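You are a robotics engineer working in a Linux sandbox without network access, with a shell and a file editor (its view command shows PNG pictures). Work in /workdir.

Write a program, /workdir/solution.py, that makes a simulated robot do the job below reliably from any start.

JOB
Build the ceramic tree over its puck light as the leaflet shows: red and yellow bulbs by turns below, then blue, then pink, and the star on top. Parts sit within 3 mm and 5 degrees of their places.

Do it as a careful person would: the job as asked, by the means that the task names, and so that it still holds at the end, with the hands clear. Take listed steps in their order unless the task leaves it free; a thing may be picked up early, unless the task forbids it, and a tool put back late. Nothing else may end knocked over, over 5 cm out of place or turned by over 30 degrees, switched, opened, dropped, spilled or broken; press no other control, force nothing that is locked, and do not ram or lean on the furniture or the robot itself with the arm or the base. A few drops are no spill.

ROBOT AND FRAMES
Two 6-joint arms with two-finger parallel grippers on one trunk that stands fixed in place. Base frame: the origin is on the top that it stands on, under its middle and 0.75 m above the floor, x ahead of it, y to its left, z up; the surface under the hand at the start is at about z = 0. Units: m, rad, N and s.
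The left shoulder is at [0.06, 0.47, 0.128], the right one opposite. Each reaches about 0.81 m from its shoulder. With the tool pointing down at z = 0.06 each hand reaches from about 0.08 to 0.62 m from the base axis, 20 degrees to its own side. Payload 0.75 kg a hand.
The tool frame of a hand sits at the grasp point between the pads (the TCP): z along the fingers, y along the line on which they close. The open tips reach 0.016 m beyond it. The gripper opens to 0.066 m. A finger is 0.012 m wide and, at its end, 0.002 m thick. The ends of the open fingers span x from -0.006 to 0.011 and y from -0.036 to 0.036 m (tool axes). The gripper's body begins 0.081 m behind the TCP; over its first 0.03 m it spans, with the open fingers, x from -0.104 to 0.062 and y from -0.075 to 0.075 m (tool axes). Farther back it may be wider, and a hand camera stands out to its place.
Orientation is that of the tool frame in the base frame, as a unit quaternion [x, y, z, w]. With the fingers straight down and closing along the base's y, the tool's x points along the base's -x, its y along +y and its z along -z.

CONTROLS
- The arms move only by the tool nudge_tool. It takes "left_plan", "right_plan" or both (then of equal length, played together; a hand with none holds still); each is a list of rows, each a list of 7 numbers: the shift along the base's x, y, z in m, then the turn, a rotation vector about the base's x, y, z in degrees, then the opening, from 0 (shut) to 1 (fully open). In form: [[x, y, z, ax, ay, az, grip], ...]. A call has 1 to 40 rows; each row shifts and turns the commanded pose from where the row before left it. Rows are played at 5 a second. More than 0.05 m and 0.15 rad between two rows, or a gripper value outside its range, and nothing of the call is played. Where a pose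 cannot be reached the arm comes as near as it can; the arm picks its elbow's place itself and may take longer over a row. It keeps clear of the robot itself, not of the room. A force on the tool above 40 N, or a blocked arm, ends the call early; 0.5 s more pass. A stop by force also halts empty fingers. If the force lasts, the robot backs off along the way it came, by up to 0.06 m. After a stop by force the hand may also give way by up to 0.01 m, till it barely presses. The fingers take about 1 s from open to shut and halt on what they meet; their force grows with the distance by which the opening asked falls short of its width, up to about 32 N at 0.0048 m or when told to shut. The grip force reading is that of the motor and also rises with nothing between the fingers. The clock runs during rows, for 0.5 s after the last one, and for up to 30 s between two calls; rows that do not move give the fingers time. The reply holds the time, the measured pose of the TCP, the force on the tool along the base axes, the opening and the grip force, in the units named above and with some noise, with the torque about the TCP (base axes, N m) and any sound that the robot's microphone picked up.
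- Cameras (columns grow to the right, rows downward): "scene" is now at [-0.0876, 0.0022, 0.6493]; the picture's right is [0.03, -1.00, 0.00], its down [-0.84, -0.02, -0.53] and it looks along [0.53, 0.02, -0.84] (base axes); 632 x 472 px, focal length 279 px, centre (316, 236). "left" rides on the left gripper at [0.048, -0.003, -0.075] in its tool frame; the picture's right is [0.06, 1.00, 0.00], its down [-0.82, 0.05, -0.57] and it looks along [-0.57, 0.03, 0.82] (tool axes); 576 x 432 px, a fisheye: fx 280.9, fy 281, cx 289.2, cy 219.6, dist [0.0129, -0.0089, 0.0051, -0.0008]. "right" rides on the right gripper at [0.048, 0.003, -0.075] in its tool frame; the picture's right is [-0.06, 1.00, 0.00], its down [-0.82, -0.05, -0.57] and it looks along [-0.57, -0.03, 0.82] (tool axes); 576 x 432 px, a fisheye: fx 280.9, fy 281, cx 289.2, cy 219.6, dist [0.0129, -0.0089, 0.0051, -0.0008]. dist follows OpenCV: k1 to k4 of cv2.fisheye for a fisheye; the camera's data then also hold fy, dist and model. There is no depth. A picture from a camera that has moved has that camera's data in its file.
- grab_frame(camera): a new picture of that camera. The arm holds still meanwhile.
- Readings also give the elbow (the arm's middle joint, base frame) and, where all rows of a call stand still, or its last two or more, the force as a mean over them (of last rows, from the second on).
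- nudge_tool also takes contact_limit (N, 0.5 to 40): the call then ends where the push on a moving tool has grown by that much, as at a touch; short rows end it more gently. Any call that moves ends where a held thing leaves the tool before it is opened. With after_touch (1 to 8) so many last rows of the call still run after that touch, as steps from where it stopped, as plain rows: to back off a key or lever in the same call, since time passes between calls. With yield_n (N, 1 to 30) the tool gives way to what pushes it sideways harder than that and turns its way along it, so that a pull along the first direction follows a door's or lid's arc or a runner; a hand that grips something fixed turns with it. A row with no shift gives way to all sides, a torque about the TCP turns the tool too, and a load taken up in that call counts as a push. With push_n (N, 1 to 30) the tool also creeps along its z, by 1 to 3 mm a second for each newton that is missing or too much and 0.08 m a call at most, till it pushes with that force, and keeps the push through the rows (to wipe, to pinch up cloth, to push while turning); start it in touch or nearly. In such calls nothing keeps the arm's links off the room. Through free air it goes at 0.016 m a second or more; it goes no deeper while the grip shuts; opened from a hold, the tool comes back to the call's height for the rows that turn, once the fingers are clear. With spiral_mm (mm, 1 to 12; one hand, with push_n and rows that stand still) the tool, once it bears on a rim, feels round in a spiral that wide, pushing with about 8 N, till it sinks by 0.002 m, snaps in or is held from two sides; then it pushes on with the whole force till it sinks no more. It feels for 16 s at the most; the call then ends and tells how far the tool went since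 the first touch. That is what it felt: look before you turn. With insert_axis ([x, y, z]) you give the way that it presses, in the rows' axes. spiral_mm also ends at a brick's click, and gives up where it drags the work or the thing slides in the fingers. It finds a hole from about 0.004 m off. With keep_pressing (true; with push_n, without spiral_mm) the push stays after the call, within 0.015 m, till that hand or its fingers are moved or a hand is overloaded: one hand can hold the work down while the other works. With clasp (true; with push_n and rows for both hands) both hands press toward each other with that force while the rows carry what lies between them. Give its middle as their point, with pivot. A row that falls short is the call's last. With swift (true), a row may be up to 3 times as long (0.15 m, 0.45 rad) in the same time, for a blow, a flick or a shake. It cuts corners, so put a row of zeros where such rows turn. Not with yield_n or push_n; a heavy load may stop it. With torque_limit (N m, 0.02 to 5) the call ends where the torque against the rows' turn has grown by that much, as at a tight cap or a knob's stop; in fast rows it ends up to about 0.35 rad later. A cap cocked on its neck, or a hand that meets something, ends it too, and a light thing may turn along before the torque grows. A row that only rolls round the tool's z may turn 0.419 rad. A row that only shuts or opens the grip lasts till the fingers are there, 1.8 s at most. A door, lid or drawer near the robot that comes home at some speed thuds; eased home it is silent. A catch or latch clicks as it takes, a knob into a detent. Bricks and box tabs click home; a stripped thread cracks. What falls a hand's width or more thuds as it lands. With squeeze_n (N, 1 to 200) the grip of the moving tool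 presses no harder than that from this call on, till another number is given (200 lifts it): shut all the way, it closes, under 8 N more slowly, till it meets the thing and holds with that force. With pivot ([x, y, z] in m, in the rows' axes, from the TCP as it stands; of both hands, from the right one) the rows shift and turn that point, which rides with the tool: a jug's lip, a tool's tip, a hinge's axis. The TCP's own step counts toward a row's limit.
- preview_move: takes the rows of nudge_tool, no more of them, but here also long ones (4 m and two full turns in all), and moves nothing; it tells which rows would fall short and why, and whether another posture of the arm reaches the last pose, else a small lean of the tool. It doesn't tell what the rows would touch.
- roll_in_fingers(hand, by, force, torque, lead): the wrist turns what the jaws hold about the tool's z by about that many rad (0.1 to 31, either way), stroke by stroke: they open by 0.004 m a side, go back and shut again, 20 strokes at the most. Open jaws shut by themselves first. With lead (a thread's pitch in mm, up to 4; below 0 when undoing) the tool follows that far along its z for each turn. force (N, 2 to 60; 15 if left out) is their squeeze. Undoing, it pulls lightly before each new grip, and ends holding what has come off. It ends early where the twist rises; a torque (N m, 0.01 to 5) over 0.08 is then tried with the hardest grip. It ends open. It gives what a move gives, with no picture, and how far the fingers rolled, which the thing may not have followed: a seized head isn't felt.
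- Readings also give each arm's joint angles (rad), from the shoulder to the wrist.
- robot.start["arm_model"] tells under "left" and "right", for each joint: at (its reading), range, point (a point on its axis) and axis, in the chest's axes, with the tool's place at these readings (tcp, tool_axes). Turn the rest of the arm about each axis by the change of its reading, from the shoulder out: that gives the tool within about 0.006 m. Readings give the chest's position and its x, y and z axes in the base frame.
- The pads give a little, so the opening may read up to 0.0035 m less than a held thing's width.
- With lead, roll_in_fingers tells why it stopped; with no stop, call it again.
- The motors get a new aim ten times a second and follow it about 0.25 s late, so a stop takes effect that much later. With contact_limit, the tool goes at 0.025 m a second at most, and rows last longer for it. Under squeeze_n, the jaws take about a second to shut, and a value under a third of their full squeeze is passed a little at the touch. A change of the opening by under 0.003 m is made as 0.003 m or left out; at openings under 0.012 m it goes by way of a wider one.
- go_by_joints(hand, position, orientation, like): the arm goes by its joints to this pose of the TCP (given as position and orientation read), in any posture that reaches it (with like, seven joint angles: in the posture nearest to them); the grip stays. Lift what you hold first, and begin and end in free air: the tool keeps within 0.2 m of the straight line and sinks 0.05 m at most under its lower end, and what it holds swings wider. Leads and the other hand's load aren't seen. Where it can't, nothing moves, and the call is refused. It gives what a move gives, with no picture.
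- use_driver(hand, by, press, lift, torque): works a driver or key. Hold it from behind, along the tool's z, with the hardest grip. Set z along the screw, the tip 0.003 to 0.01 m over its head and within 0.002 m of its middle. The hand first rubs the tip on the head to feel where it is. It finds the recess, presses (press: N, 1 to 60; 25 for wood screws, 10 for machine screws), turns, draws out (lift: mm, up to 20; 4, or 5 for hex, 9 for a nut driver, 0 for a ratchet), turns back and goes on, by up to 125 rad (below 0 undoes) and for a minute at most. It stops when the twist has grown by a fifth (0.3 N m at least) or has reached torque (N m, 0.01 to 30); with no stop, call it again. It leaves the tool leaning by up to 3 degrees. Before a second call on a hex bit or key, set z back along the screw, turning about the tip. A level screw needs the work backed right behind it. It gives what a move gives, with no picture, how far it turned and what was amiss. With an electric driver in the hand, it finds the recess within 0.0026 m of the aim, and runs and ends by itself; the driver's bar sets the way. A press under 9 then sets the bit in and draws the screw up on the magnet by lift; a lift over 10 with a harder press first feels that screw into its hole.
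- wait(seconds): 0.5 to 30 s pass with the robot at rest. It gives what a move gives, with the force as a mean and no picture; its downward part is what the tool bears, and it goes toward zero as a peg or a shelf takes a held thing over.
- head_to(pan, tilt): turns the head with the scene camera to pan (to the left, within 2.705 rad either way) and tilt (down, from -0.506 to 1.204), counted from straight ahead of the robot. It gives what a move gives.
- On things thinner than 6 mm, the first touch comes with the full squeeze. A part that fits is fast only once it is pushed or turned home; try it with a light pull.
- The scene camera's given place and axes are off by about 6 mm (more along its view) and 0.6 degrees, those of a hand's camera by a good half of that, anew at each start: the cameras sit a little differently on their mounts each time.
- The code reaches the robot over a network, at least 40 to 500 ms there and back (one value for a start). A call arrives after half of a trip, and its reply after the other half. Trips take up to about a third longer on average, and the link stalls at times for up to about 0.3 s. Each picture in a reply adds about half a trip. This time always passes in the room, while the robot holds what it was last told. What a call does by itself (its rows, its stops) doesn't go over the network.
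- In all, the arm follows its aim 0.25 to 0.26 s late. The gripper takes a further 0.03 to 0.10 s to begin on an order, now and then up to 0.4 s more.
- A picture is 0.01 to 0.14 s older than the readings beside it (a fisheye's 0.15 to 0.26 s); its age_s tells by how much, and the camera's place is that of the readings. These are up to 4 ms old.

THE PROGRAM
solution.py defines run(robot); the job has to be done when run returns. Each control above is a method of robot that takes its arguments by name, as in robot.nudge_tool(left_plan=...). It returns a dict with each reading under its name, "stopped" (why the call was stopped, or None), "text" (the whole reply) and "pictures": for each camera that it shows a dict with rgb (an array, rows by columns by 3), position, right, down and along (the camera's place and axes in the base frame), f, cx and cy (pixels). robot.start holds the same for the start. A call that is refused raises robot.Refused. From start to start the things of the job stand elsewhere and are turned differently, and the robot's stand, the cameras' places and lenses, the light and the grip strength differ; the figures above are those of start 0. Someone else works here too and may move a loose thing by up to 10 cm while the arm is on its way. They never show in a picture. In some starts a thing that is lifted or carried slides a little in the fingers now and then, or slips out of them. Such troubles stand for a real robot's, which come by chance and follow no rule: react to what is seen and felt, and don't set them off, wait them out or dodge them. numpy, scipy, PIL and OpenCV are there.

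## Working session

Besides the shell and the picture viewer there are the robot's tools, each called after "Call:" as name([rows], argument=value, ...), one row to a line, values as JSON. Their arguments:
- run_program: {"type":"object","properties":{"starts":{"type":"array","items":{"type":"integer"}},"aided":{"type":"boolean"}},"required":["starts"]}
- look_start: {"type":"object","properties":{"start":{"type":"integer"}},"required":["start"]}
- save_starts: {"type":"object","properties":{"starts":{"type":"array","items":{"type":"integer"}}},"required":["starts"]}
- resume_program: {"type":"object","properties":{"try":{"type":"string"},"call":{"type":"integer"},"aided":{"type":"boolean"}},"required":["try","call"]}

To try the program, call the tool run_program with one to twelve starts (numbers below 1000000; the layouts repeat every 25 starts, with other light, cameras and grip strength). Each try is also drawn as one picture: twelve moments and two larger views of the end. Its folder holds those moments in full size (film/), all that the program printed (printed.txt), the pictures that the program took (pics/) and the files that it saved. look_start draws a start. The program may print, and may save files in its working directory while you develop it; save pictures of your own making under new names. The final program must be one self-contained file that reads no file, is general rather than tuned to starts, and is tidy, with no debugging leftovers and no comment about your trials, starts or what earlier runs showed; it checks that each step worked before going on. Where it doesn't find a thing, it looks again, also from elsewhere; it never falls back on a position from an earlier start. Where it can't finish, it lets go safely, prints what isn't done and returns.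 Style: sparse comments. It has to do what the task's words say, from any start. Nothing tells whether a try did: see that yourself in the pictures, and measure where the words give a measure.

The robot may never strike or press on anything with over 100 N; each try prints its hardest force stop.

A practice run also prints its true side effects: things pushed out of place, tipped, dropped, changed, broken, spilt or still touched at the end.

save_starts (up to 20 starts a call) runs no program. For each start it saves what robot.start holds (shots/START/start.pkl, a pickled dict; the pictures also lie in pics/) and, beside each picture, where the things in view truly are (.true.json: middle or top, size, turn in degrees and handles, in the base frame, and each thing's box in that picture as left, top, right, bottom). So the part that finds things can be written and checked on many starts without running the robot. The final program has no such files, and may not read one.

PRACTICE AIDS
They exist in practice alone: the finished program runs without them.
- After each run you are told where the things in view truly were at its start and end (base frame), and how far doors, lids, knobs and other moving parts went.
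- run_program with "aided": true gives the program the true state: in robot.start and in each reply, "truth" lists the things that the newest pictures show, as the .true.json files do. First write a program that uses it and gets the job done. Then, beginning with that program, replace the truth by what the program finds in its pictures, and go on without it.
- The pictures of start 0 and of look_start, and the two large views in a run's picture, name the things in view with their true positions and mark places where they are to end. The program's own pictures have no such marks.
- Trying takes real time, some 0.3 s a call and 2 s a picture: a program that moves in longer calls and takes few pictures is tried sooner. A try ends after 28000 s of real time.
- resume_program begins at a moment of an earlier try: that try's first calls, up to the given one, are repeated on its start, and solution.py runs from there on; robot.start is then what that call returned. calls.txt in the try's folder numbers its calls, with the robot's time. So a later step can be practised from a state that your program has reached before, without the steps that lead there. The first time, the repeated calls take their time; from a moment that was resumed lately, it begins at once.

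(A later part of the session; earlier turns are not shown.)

View /workdir/v/a.png

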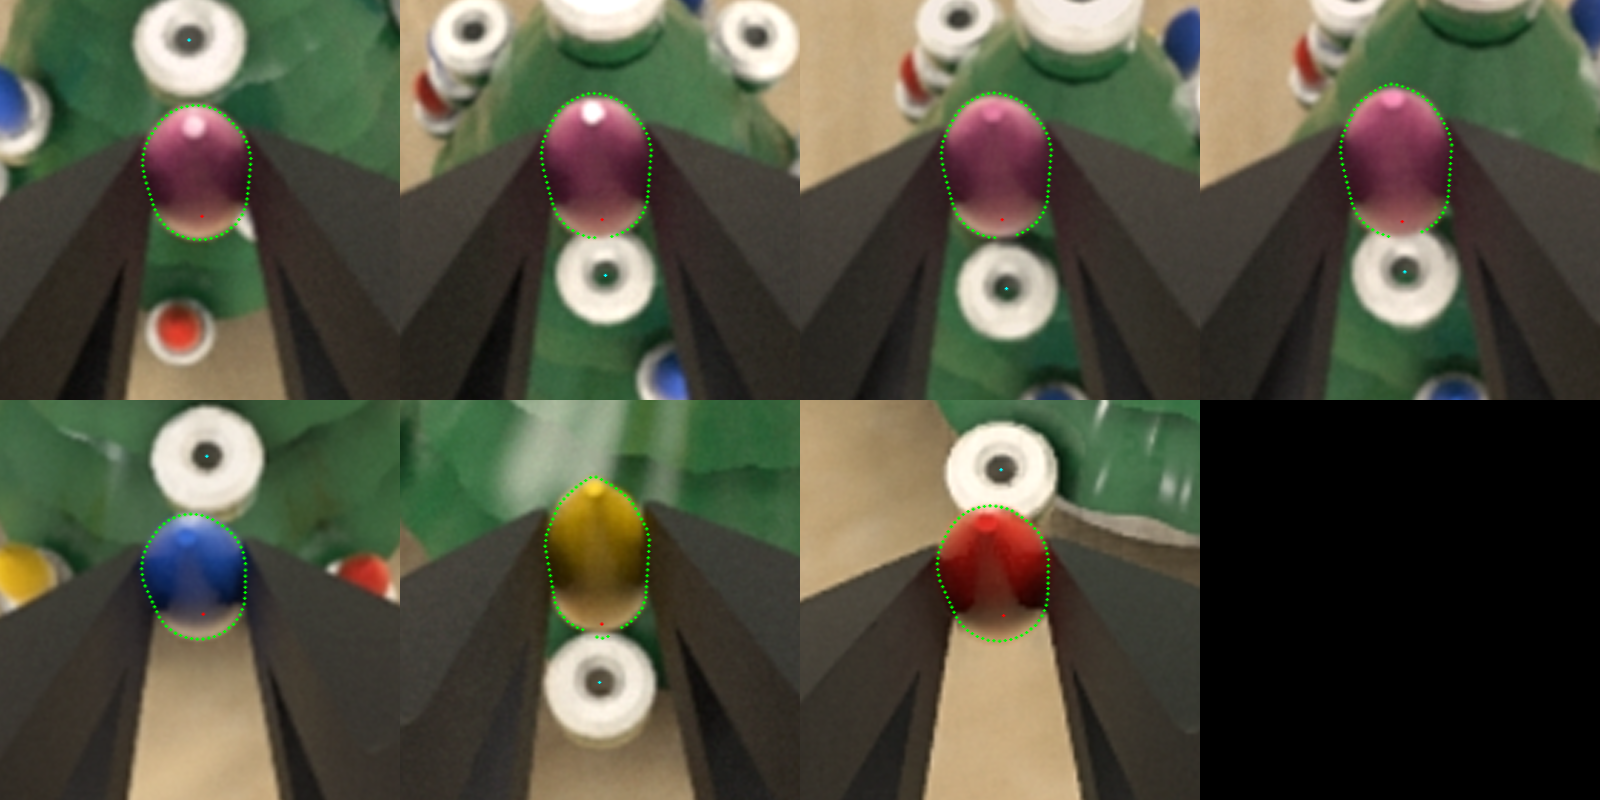

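```bash
cd /workdir && wc -l src/*.py && cat build.sh mk.sh
```

```text
   294 src/a_core.py
   135 src/b_calib.py
   229 src/c_arm.py
   169 src/d_holes.py
   213 src/d_parts.py
   242 src/e_scene.py
    71 src/f_room.py
   345 src/g_bench.py
   278 src/h_job.py
   270 src/i_tree.py
  2246 total
#!/bin/sh
cd /workdir && cat src/*.py > dev/sol.py && python3 -c "import ast;ast.parse(open('/workdir/dev/sol.py').read())"
#!/bin/sh
# mk.sh file... : solution.py = sources + dev hooks + the given files
cd /workdir && ./build.sh && cat dev/sol.py dev/hooks.py "$@" > solution.py && python3 -c "import ast;ast.parse(open('/workdir/solution.py').read())"
```

```bash
cd /workdir && cat src/a_core.py src/b_calib.py src/c_arm.py
```

```text
"""Builds the ceramic tree: puck light, three tiers, fourteen bulbs and the star.

Each arm calibrates its joint offsets and camera mount on the holes of the tiers and the rack.
Poses named in this file are true poses in the base frame (4 x 4); only Arm deals in readings.
"""
import itertools
import re
from contextlib import suppress
from functools import cached_property, partial

import cv2
import numpy as np
from scipy import ndimage
from scipy.spatial.transform import Rotation

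cv2.setNumThreads(1)

MM = 0.001
DEG = np.pi / 180
UP = np.array([0.0, 0.0, 1.0])
FULL_OPENING = 0.066
TIP = 0.016
WOOD = np.array([200, 172, 130], np.float32)


class Trouble(Exception):
    """A step went wrong and may be tried again."""


class OutOfReach(Trouble):
    """A move was not made."""


class GiveUp(Exception):
    """The job cannot be finished."""


# ---------------------------------------------------------------- geometry

def rot(v):
    return cv2.Rodrigues(np.asarray(v, float))[0]


def rotvec(R):
    return Rotation.from_matrix(R).as_rotvec()


def frame(p=(0, 0, 0), R=None):
    T = np.eye(4)
    T[:3, 3] = p
    if R is not None:
        T[:3, :3] = R
    return T


def inv(T):
    return frame(-T[:3, :3].T @ T[:3, 3], T[:3, :3].T)


def apply(T, X):
    return np.asarray(X) @ T[:3, :3].T + T[:3, 3]


def shifted(T, d):
    return frame(T[:3, 3] + d, T[:3, :3])


def nudged(T, x):
    """T shifted by x[:3] and turned about its own origin by x[3:]."""
    return frame(T[:3, 3] + x[:3], rot(x[3:]) @ T[:3, :3])


def difference(A, B):
    return np.r_[A[:3, 3] - B[:3, 3], rotvec(A[:3, :3] @ B[:3, :3].T)]


def upright(p, yaw=0.0):
    return frame(p, rot([0, 0, yaw]))


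def tool_pose(p, yaw, pitch=0.0):
    """Fingers down, the camera looking toward yaw; pitch swings the fingers that way too."""
    return frame(p, rot([0, 0, yaw]) @ rot([0, -pitch, 0]) @ np.diag([-1.0, 1.0, -1.0]))


def yaw_of(T):
    return np.arctan2(T[1, 0] - T[0, 1], T[0, 0] + T[1, 1])


def tilt_of(T):
    return np.arccos(np.clip(T[2, 2], -1, 1))


def wrap(a, period=2 * np.pi):
    return (a + period / 2) % period - period / 2


def norm(v):
    return np.linalg.norm(v, axis=-1)


def unit(v):
    return v / (norm(v)[..., None] + 1e-12)


def heading(a):
    return np.stack([np.cos(a), np.sin(a), 0 * a], -1)


def circle(r, z, n):
    return r * heading(np.arange(n) * 2 * np.pi / n) + z * UP


def derivative(f, x, f0, step=1e-6):
    return np.stack([(f(x + d) - f0) / step for d in step * np.eye(len(x))], -1)


class Chain:
    """Kinematics of one arm."""
    JOINTS = [0, 1, 3, 4, 5, 6]

    def __init__(self, model, chest):
        self.zero = np.array(model['at'])[self.JOINTS]
        self.range = np.array(model['range'])[self.JOINTS]
        self.points = np.array(model['point'])[self.JOINTS] + chest
        self.axes = unit(np.array(model['axis'])[self.JOINTS])
        axes = Rotation.from_matrix(np.array(model['tool_axes']).T).as_matrix()
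        self.tool = frame(np.array(model['tcp']) + chest, axes)
        self.shoulder = self.points[1]

    def solve(self, q):
        """The tool's pose, its Jacobian and the joints' places."""
        R, t = np.eye(3), np.zeros(3)
        axes, points = np.empty((6, 3)), np.empty((6, 3))
        for i in range(6):
            axes[i], points[i] = R @ self.axes[i], R @ self.points[i] + t
            R = R @ rot(self.axes[i] * (q[i] - self.zero[i]))
            t = points[i] - R @ self.points[i]
        T = frame(t, R) @ self.tool
        return T, np.vstack([np.cross(axes, T[:3, 3] - points).T, axes.T]), points

    def pose(self, q):
        return self.solve(q)[0]

    def joints(self, T, q):
        """Joint angles near q that give the pose T, or None."""
        for _ in range(25):
            now, J, _ = self.solve(q)
            e = np.r_[T[:3, 3] - now[:3, 3], cv2.Rodrigues(T[:3, :3] @ now[:3, :3].T)[0].ravel()]
            if np.abs(e).max() < 2e-5:
                return q
            d = np.linalg.solve(J.T @ J + 1e-6 * np.eye(6), J.T @ e)
            q = q + d * min(1.0, 0.4 / np.abs(d).max())
        return None

    def posture(self, T, stretch):
        """The elbow-up joint angles for the pose T, or None."""
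        upper, fore = norm(self.points[2] - self.shoulder), norm(self.points[4] - self.points[2])
        reach = T[:3, 3] - norm(self.tool[:3, 3] - self.points[4]) * T[:3, 2] - self.shoulder
        span = norm(reach)
        if not 0.09 < span < stretch * (upper + fore) or norm(reach[:2]) < 0.07:
            return None
        bend = np.arccos(span / (upper + fore))
        q = np.array([np.sign(self.axes[0, 2]) * np.arctan2(reach[1], reach[0]),
                      np.pi / 2 - np.arctan2(reach[2], norm(reach[:2])) - bend, 2 * bend, 0, 0, 0])
        for joint, column in ((4, 2), (3, 2), (5, 0)):
            now, J, _ = self.solve(q)
            axis, a, b = J[3:, joint], now[:3, column], T[:3, column]
            if joint == 4:
                q[4] = np.arccos(np.clip(J[3:, 3] @ b * np.sign(J[3:, 3] @ a), -1, 1))
            else:
                q[joint] = np.arctan2(np.cross(a, b) @ axis, a @ b - (a @ axis) * (b @ axis))
        return self.joints(T, q)

    def margin(self, q):
        return min((q - self.range[:, 0]).min(), (self.range[:, 1] - q).min())


# ---------------------------------------------------------------- pictures

class View:
    """A picture with the pose of its camera."""

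    def __init__(self, picture, T=None):
        self.rgb = picture['rgb']
        self.focal = np.array([picture['f'], picture.get('fy', picture['f'])])
        self.centre = np.array([picture['cx'], picture['cy']])
        self.dist = np.array(picture['dist']) if picture.get('model') == 'fisheye' else None
        axes = np.array([picture['right'], picture['down'], picture['along']]).T
        self.T = frame(picture['position'], Rotation.from_matrix(axes).as_matrix()) if T is None else T

    @property
    def eye(self):
        return self.T[:3, 3]

    @cached_property
    def colours(self):
        """The picture, balanced so that the table top has the colour WOOD."""
        h, w = self.rgb.shape[:2]
        uv = np.mgrid[4:w:8, 4:h:8].reshape(2, -1).T
        X, c = self.on_level(uv, 0.0), self.rgb[uv[:, 1], uv[:, 0]].astype(np.float32)
        a, b = chroma(c)
        wood = (np.abs(X[:, 0] - 0.25) < 0.3) & (np.abs(X[:, 1]) < 0.55) & (np.hypot(a, b) < 0.17) & (c[:, 1] > 60)
        return self.rgb * (WOOD / np.median(c[wood], axis=0) if wood.sum() > 40 else np.float32(1))

    @cached_property
    def masks(self):
        return colour_masks(self.colours)

    def steepness(self, p):
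        return unit(self.eye - p)[..., 2]

    def _stretch(self, angle):
        a = angle * angle
        k = self.dist
        return 1 + a * (k[0] + a * (k[1] + a * (k[2] + a * k[3])))

    def project(self, X, T=None):
        T = self.T if T is None else T
        d = (np.asarray(X) - T[:3, 3]) @ T[:3, :3]
        if self.dist is None:
            return self.centre + self.focal * d[..., :2] / np.maximum(d[..., 2:], 1e-3)
        r = np.hypot(d[..., 0], d[..., 1]) + 1e-12
        angle = np.minimum(np.arctan2(r, d[..., 2]), 1.6)
        return self.centre + self.focal * d[..., :2] * (angle * self._stretch(angle) / r)[..., None]

    def rays(self, uv):
        m = (np.asarray(uv, float) - self.centre) / self.focal
        if self.dist is None:
            d = unit(np.concatenate([m, np.ones_like(m[..., :1])], -1))
        else:
            r = norm(m)[..., None] + 1e-12
            angle = r / self._stretch(r / self._stretch(r))
            d = np.concatenate([m / r * np.sin(angle), np.cos(angle)], -1)
        return d @ self.T[:3, :3].T

    def on_level(self, uv, z):
        d = self.rays(uv)
        return self.eye + d * (z - self.eye[2]) / np.minimum(d[..., 2:], -1e-3)

    def inside(self, uv, border=3):
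        h, w = self.rgb.shape[:2]
        ok = (uv[..., 0] > border) & (uv[..., 0] < w - 1 - border)
        ok &= (uv[..., 1] > border) & (uv[..., 1] < h - 1 - border)
        return ok if self.dist is None else ok & (norm(uv - self.centre) < 1.02 * self.focal[0] - border)

    def flatten(self, image, T, half, step):
        """The image as seen on the xy plane of T (rows along x), and where that is in view."""
        g = np.arange(-half, half + step / 2, step)
        X = np.stack([*np.meshgrid(g, g, indexing='ij'), np.zeros((len(g), len(g)))], -1)
        uv = self.project(apply(T, X)).astype(np.float32)
        return cv2.remap(image, uv[..., 0], uv[..., 1], cv2.INTER_LINEAR), self.inside(uv), X


def chroma(colours):
    """How much redder and how much bluer than wood."""
    c = np.log(colours + 8) - np.log(WOOD + 8)
    return c[..., 0] - c[..., 1], c[..., 2] - c[..., 1]


def sample(image, uv):
    at = [uv[..., 1].ravel(), uv[..., 0].ravel()]
    return ndimage.map_coordinates(image, at, order=1, mode='nearest').reshape(uv.shape[:-1])


def find_edges(image, uv, normals, reach):
    """Offset and strength of the steepest rise along each normal."""
    t = np.arange(-reach - 2, reach + 2.01, 0.5)
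    v = sample(image, uv[:, None] + normals[:, None] * t[:, None])
    rise, t = v[:, 4:] - v[:, :-4], t[2:-2]
    k, rows = rise[:, 2:-2].argmax(1) + 2, np.arange(len(uv))
    near = np.stack([rise[rows, k + j] for j in range(-2, 3)], 1)
    w = np.clip(near - 0.3 * near[:, 2:3], 0, None) + 1e-9
    return t[k] + 0.5 * (w @ np.arange(-2, 3)) / w.sum(1), near[:, 2]


def fit_outline(image, outline, x, sigma, reaches, least, mean=None):
    """Moves the parameters x until outline(x), pixels with normals, lies on rising edges.

    Returns them with their information matrix and the share of the outline that was found.
    """
    start, prior = x.copy() if mean is None else mean, np.diag(np.asarray(sigma, float) ** -2)
    for reach in reaches:
        uv, normals = outline(x)
        offset, strength = find_edges(image, uv, normals, reach)
        J = np.einsum('nij,ni->nj', derivative(lambda y: outline(y)[0], x, uv), normals)
        step = np.zeros(len(x))
        for scale in (reach, reach / 2, reach / 4, reach / 5):
            w = (strength > least) / (1 + ((offset - J @ step) / scale) ** 2)
            H = J.T @ (J * w[:, None]) + prior
            step = np.linalg.solve(H, J.T @ (w * offset) + prior @ (start - x))
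        x = x + step
    return x, H, np.mean((strength > least) & (np.abs(offset - J @ step) < 0.8))


# ---------------------------------------------------------------- calibration

# Straight edges of a fingertip in the tool frame, y counted from half the opening.
FINGER_EDGES = np.array([[[14.85, 15.99, -16.3], [9.49, 3.96, 10.9]],
                         [[4.08, -0.02, 16.0], [-0.02, -0.03, 16.0]],
                         [[-2.25, 0.20, 13.6], [-12.28, 2.98, -14.0]]]) * MM


def locate_camera(picture, nominal, opening):
    """The hand camera's true place in the tool frame, as a change of the nominal one."""
    view = View(picture)
    grey = np.minimum(view.rgb.mean(2, dtype=np.float32), 200)
    points, along = [], []
    for side in (1, -1):
        for (a, b), n in zip((FINGER_EDGES + [0, opening / 2, 0]) * [1, side, 1], (14, 6, 14)):
            points.append(np.linspace(a, b, n))
            along.append(np.tile(side * (b - a), (n, 1)))
    points, along = np.vstack(points), np.vstack(along)

    def outline(x):
        T = nudged(nominal, x)
        uv = view.project(points, T)
        d = unit(view.project(points + along * MM, T) - uv)
        return uv, np.c_[-d[:, 1], d[:, 0]]

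    sight = unit(TIP * UP - nominal[:3, 3])
    shifts = np.mgrid[-39:40:3, -39:40:3].reshape(2, -1).T
    dark, best = np.minimum(grey, 130), (-np.inf, None)
    for nearer in np.arange(-14, 15, 2) * MM:
        uv, normals = outline(np.r_[sight * nearer, 0, 0, 0])
        uv = uv + shifts[:, None]
        score = (sample(dark, uv + 3 * normals) - sample(dark, uv - 3 * normals)).mean(1)
        if score.max() > best[0]:
            aside = nominal[:3, :2] @ (shifts[score.argmax()] / view.focal) * (0.1 - nearer)
            best = score.max(), np.r_[sight * nearer - aside, 0, 0, 0]
    x, H, share = fit_outline(grey, outline, best[1], [6 * MM] * 3 + [0.25 * DEG] * 3, (8, 5, 3, 3), 15)
    return (x, H) if share > 0.7 else None


class Body:
    """A thing with holes; its pose is estimated together with the calibration."""

    def __init__(self, calibration, T, sigma):
        self.calibration, self.origin = calibration, T
        self.index = calibration.extend(sigma)

    @property
    def T(self):
        return nudged(self.origin, self.calibration.x[self.index])


class Calibration:
    """Least squares over every sighting: joint offsets, camera mounts and the poses of bodies."""
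    JOINT_SIGMA = np.array([1.2, 0.6, 0.8, 3.0, 2.5, 1.2]) * DEG
    MOUNT_SIGMA = np.array([4 * MM] * 3 + [0.25 * DEG] * 3)
    POSE_NOISE = np.array([0.25 * MM] * 3 + [0.07 * DEG] * 3)
    PIXEL_NOISE = 0.25

    def __init__(self):
        self.x, self.sigma = np.zeros(0), np.zeros(0)
        self.priors, self.sightings = [], []
        self.covariance = np.zeros((0, 0))

    def extend(self, sigma):
        n = len(self.x)
        self.x, self.sigma = np.r_[self.x, np.zeros(len(sigma))], np.r_[self.sigma, sigma]
        grown = np.diag(self.sigma ** 2)
        grown[:n, :n] = self.covariance
        self.covariance = grown
        return np.arange(n, len(self.x))

    def _linearise(self, s):
        arm, view, x = s['arm'], s['view'], self.x
        tool, J, _ = arm.chain.solve(s['q'] + x[arm.index[:6]])
        camera = tool @ nudged(arm.nominal_mount, x[arm.index[6:]])
        X = np.vstack([apply(body.T, points) for body, points in s['parts']])
        uv = view.project(X, camera)
        by_point = derivative(lambda d: view.project(X + d, camera), np.zeros(3), uv)

        def by_motion(about, rows=slice(None)):
            turn = np.cross((X[rows] - about)[:, None], by_point[rows])
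            return np.concatenate([by_point[rows], turn], -1).reshape(-1, 6)

        by_camera = -by_motion(camera[:3, 3])
        blocks = [-by_motion(tool[:3, 3]) @ J, by_camera @ np.kron(np.eye(2), tool[:3, :3])]
        first = 0
        for body, points in s['parts']:
            block = np.zeros((uv.size, 6))
            block[2 * first:2 * (first + len(points))] = by_motion(body.T[:3, 3], slice(first, first + len(points)))
            blocks.append(block)
            first += len(points)
        noise = (by_camera * self.POSE_NOISE ** 2) @ by_camera.T + self.PIXEL_NOISE ** 2 * np.eye(uv.size)
        whiten = np.linalg.inv(np.linalg.cholesky(noise))
        s['index'] = np.concatenate([arm.index] + [body.index for body, _ in s['parts']])
        s['J'], s['r'] = whiten @ np.hstack(blocks), whiten @ (s['uv'] - uv).ravel()
        s['at'] = x[s['index']].copy()

    def _solve(self):
        for _ in range(8):
            H = np.diag(self.sigma ** -2)
            b, cost = -H @ self.x, np.sum((self.x / self.sigma) ** 2)
            for index, mean, information in self.priors:
                H[np.ix_(index, index)] += information
                b[index] += information @ (mean - self.x[index])
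            for s in self.sightings:
                if 'at' not in s or np.abs(self.x[s['index']] - s['at']).max() > 0.002:
                    self._linearise(s)
                r = s['r'] - s['J'] @ (self.x[s['index']] - s['at'])
                H[np.ix_(s['index'], s['index'])] += s['J'].T @ s['J']
                b[s['index']] += s['J'].T @ r
                cost += r @ r
            self.covariance = np.linalg.inv(H)
            step = self.covariance @ b
            self.x = self.x + step
            if np.abs(step).max() < 0.001:
                break
        return cost - b @ step

    def add_prior(self, index, mean, information):
        self.priors.append((index, mean, information))
        self._solve()

    def add(self, arm, view, parts, uv):
        """Takes in the holes seen in a picture, unless they contradict what is known."""
        before, x, covariance = self._solve(), self.x.copy(), self.covariance
        lens = View.__new__(View)
        lens.focal, lens.centre, lens.dist = view.focal, view.centre, view.dist
        self.sightings.append(dict(arm=arm, view=lens, q=view.q, parts=parts, uv=uv))
        if self._solve() - before < 40 + 4 * uv.size:
            return True
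        self.sightings.pop()
        self.x, self.covariance = x, covariance
        return False


# ---------------------------------------------------------------- arm

class Lag:
    """A Kalman filter for how far the joints come to rest from their aim.

    Its state: a shift and turn of the robot's own aim, each joint's friction, the sag, a local rest, and the load.
    """
    SIGMA = np.array([2, 2, 4, 15, 6, 5, 0.8, 3, 1.5, 1, 1, 1, 10, 8, 50, 50, 1.5, 5, 3.5, 1.5, 3, 2.5, 0]) * MM
    SCATTER = np.array([1.5, 2.0, 2.0, 2.2, 2.2, 2.2]) * MM

    def __init__(self, chain):
        self.chain = chain
        self.x = np.r_[1.5, 0, -7, 0, 15, 0, 2.7, 18, 6, 2.8, 3, 3.3, 45, 19, 100, 30, np.zeros(7)] * MM
        self.P = np.diag(self.SIGMA ** 2)

    @property
    def friction(self):
        return self.x[6:12]

    def terms(self, q, way):
        T, J, joints = self.chain.solve(q)
        back = np.linalg.solve(J.T @ J + 1e-5 * np.eye(6), J.T)
        levers = np.cross(J[3:].T, apply(T, [-0.01, 0, -0.1]) - joints)[:, 2]
        return np.hstack([back[:, :3], back[:, 3:] @ T[:3, :3], np.diag(way), np.diag(levers)[:, 1:5], np.eye(6),
                          (J[2] * [0, 1, 0.3, 1, 2, 0])[:, None]])

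    def lead(self, q, way):
        return self.terms(q, way) @ self.x

    def doubt(self, shift, turn):
        self.P[:6, :6] += np.diag(np.repeat([shift, turn], 3) ** 2)

    def bear(self, weight):
        if weight or self.x[-1]:
            self.doubt(0.002, 0.003)
        self.P[-1], self.P[:, -1] = 0, 0
        self.x[-1], self.P[-1, -1] = weight, (0.4 * weight) ** 2

    def wander(self, travel):
        keep = np.r_[np.ones(16), np.full(6, np.exp(-0.02 - travel / 0.6)), 1]
        self.x, self.P = self.x * keep, self.P * np.outer(keep, keep) + np.diag(self.SIGMA ** 2 * (1 - keep ** 2))

    def learn(self, q, way, error):
        moved = way != 0
        H = self.terms(q, way)[moved]
        surprise = error[moved] - H @ self.x
        if moved.any() and np.abs(surprise).max() > 0.03:
            self.doubt(0.005, 0.01)
        gain = self.P @ H.T @ np.linalg.inv(H @ self.P @ H.T + np.diag(self.SCATTER[moved] ** 2))
        self.x, self.P = self.x + gain @ surprise, self.P - gain @ H @ self.P


class Arm:
    """One arm, moved in true poses. It leads each joint by the lag that friction and weight cause."""

    def __init__(self, robot, side, calibration):
        self.robot, self.side, self.calibration = robot, side, calibration
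        start = robot.start
        self.chain = Chain(start['arm_model'][side], np.array(start['chest position'], float))
        self.index = calibration.extend(np.r_[Calibration.JOINT_SIGMA, Calibration.MOUNT_SIGMA])
        self.read(start)
        self.nominal_mount = inv(self.chain.pose(self.q)) @ View(start['pictures'][side]).T
        self.opening = min(self.width, FULL_OPENING)
        self.thing, self.held, self.refused, self.verdicts = None, None, [], {}
        self.aim, self.lag = self.q, Lag(self.chain)

    def read(self, reply):
        q = np.array(reply[self.side + '_joint angles'])[Chain.JOINTS]
        T, J, _ = self.chain.solve(q)
        miss = np.array(reply[self.side + '_position']) - T[:3, 3]
        self.q = q + J[:3].T @ np.linalg.solve(J[:3] @ J[:3].T + 0.03 * np.eye(3), miss)
        self.width = reply[self.side + '_gripper_width']
        self.force = np.array(reply[self.side + '_wrist_force'])
        self.reply = reply

    @property
    def offsets(self):
        return self.calibration.x[self.index[:6]]

    @property
    def mount(self):
        return nudged(self.nominal_mount, self.calibration.x[self.index[6:]])

    @property
    def T(self):
        return self.chain.pose(self.q + self.offsets)

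    @property
    def place(self):
        return self.T[:3, 3]

    @property
    def load(self):
        return np.zeros((0, 3)) if self.thing is None else apply(self.held, self.thing.points)

    def azimuth(self, p):
        return np.arctan2(*(p - self.chain.shoulder)[1::-1])

    def joints_for(self, T, margin=0.08):
        """Joint readings for a true pose, or None."""
        q = self.chain.posture(T, 1 - margin / 6)
        if q is None:
            return None
        q = q - self.offsets
        return q if self.chain.margin(q) > margin and abs(q[3]) < 2.4 and q[4] > 0.2 + 2 * margin else None

    def path(self, poses, stride=0.032, start=None):
        """Joint readings along straight lines through true poses."""
        q = self.q if start is None else start
        path = []
        for T in poses:
            goal = self.joints_for(T, 0.02)
            if goal is None:
                raise OutOfReach('a pose is out of reach of the %s arm' % self.side)
            a, b = q + self.offsets, goal + self.offsets
            first = self.chain.pose(a)
            between = [self.chain.pose(a + (b - a) * s) for s in np.linspace(0, 1, 5)]
            turn = sum(norm(difference(A, B)[3:]) for A, B in zip(between, between[1:]))
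            n = int(np.ceil(max(norm(T[:3, 3] - first[:3, 3]) / stride, turn / 0.125, 1e-3)))
            for s in np.arange(1, n) / n:
                guess = a + (b - a) * s
                line = frame(first[:3, 3] * (1 - s) + T[:3, 3] * s, self.chain.pose(guess)[:3, :3])
                exact = self.chain.joints(line, guess)
                path.append((guess if exact is None or self.chain.margin(exact) < 0.05 else exact) - self.offsets)
            path += [goal, goal]
            q = goal
        return path[:-1]

    def aims(self, path):
        """The joints' aims along a path, and the way that each joint goes last."""
        aims, last, way = [], self.q, np.zeros(6)
        for q in path:
            way = np.where(np.abs(q - last) > 4e-4, np.sign(q - last), way)
            aims.append(q + self.lag.lead(q, way))
            last = q
        return aims, way

    def rows(self, aims, split=True):
        rows, T = [], self.chain.pose(self.aim)
        for q in aims:
            goal = self.chain.pose(q)
            d = difference(goal, T)
            n = int(np.ceil(max(norm(d[:3]) / 0.049, norm(d[3:]) / 0.148, 1e-3))) if split else 1
            rows += [[*(d[:3] / n).tolist(), *np.degrees(d[3:] / n).tolist(), float(self.opening / FULL_OPENING)]] * n
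            T = goal
        return rows

    def near_body(self, q):
        T, _, joints = self.chain.solve(q)
        ends = np.array([T[:2, 3], joints[4, :2]])
        return norm(ends - self.chain.shoulder[:2]).min() < 0.21 or norm(ends).min() < 0.16

    def allows(self, path, skip=0):
        """Whether the robot's guard against touching itself lets the arm follow a path, its first poses aside."""
        if not any(self.near_body(q) for q in path[skip:]):
            return True
        aims = self.aims(path)[0][::-1 - len(path) // 40][::-1]
        text = self.robot.preview_move(**{self.side + '_plan': self.rows(aims, False)})['text']
        short = re.search(r'short: row (\d+, )*(\d+)', text)
        return not short or int(short.group(2)) <= skip

    def reaches(self, T):
        """Whether the arm may come down to a pose, and a little nearer to the body than that."""
        key = T.tobytes()
        if key not in self.verdicts:
            nearest = min((self.chain.shoulder, np.zeros(3)), key=lambda p: norm((p - T[:3, 3])[:2]))
            T = shifted(T, 0.0015 * unit((nearest - T[:3, 3]) * [1, 1, 0]))
            path = [self.joints_for(shifted(T, z * UP), 0.02) for z in (0.16, 0.08, 0.04, 0.02, 0)]
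            path = [q for q in path if q is not None]
            approach = [self.q + (path[0] - self.q) * s for s in (0.25, 0.5, 0.75) if path]
            self.verdicts[key] = len(path) > 1 and self.allows(approach + path, len(path) + 1)
        return self.verdicts[key]

    def follow(self, path, opening=None, rest=1, free=True, **options):
        """Plays joint readings. Unless free, the tool may touch, and nothing is learnt of the lag."""
        if path:
            self.lag.wander(np.abs(path[-1] - self.q)[1:5].max())
            if not self.allows(path):
                self.refused.append(self.chain.pose(path[-1] + self.offsets))
                raise OutOfReach('the %s arm would come too near the body' % self.side)
        self.opening, self.verdicts = min(self.opening if opening is None else opening, FULL_OPENING), {}
        aims, way = self.aims(path)
        # A joint creeps on for as long as its aim leads it, so the last row takes the lead back.
        easy = aims[-1] - 0.8 * way * self.lag.friction if aims else self.aim
        rows = self.rows(aims + (aims[-1:] or [easy]) * rest + [easy])
        for i in range(0, len(rows), 40):
            self.read(self.robot.nudge_tool(**{self.side + '_plan': rows[i:i + 40]}, **options))
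            if self.reply['stopped']:
                self.aim, self.lag.x[:6] = self.q, 0
                self.lag.doubt(0.003, 0.005)
                raise Trouble('the %s arm was stopped: %s' % (self.side, self.reply['stopped']))
        self.aim = easy
        if aims and free:
            self.check_arrival(path[-1])
            self.lag.learn(self.q, way, aims[-1] - self.q)

    def check_arrival(self, goal):
        if norm(difference(self.chain.pose(self.q), self.chain.pose(goal)) * [1, 1, 0.6, 0.2, 0.2, 0.2]) < 0.018:
            return
        if norm(self.force) < 8:
            # Nothing holds the arm back, so the robot has changed its own aim.
            self.aim = self.q + self.lag.lead(self.q, np.zeros(6))
            self.lag.doubt(0.005, 0.01)
        raise Trouble('the %s arm did not arrive' % self.side)

    def move(self, *poses, stride=0.032, **options):
        self.follow(self.path(poses, stride), **options)

    def grip(self, opening, rest=0, **options):
        self.follow([], opening, rest, **options)

    def hold(self, thing, held=None):
        self.thing, self.held = thing, held
        self.lag.bear(thing.sag if thing else 0.0)

    def look(self):
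        return HandView(self.robot.grab_frame(camera=self.side)['pictures'][self.side], self)


class HandView(View):
    def __init__(self, picture, arm):
        super().__init__(picture)
        self.arm, self.q, self.width = arm, arm.q, arm.width
        self.refresh()

    def refresh(self):
        self.tool = self.arm.chain.pose(self.q + self.arm.offsets)
        self.T = self.tool @ self.arm.mount
```

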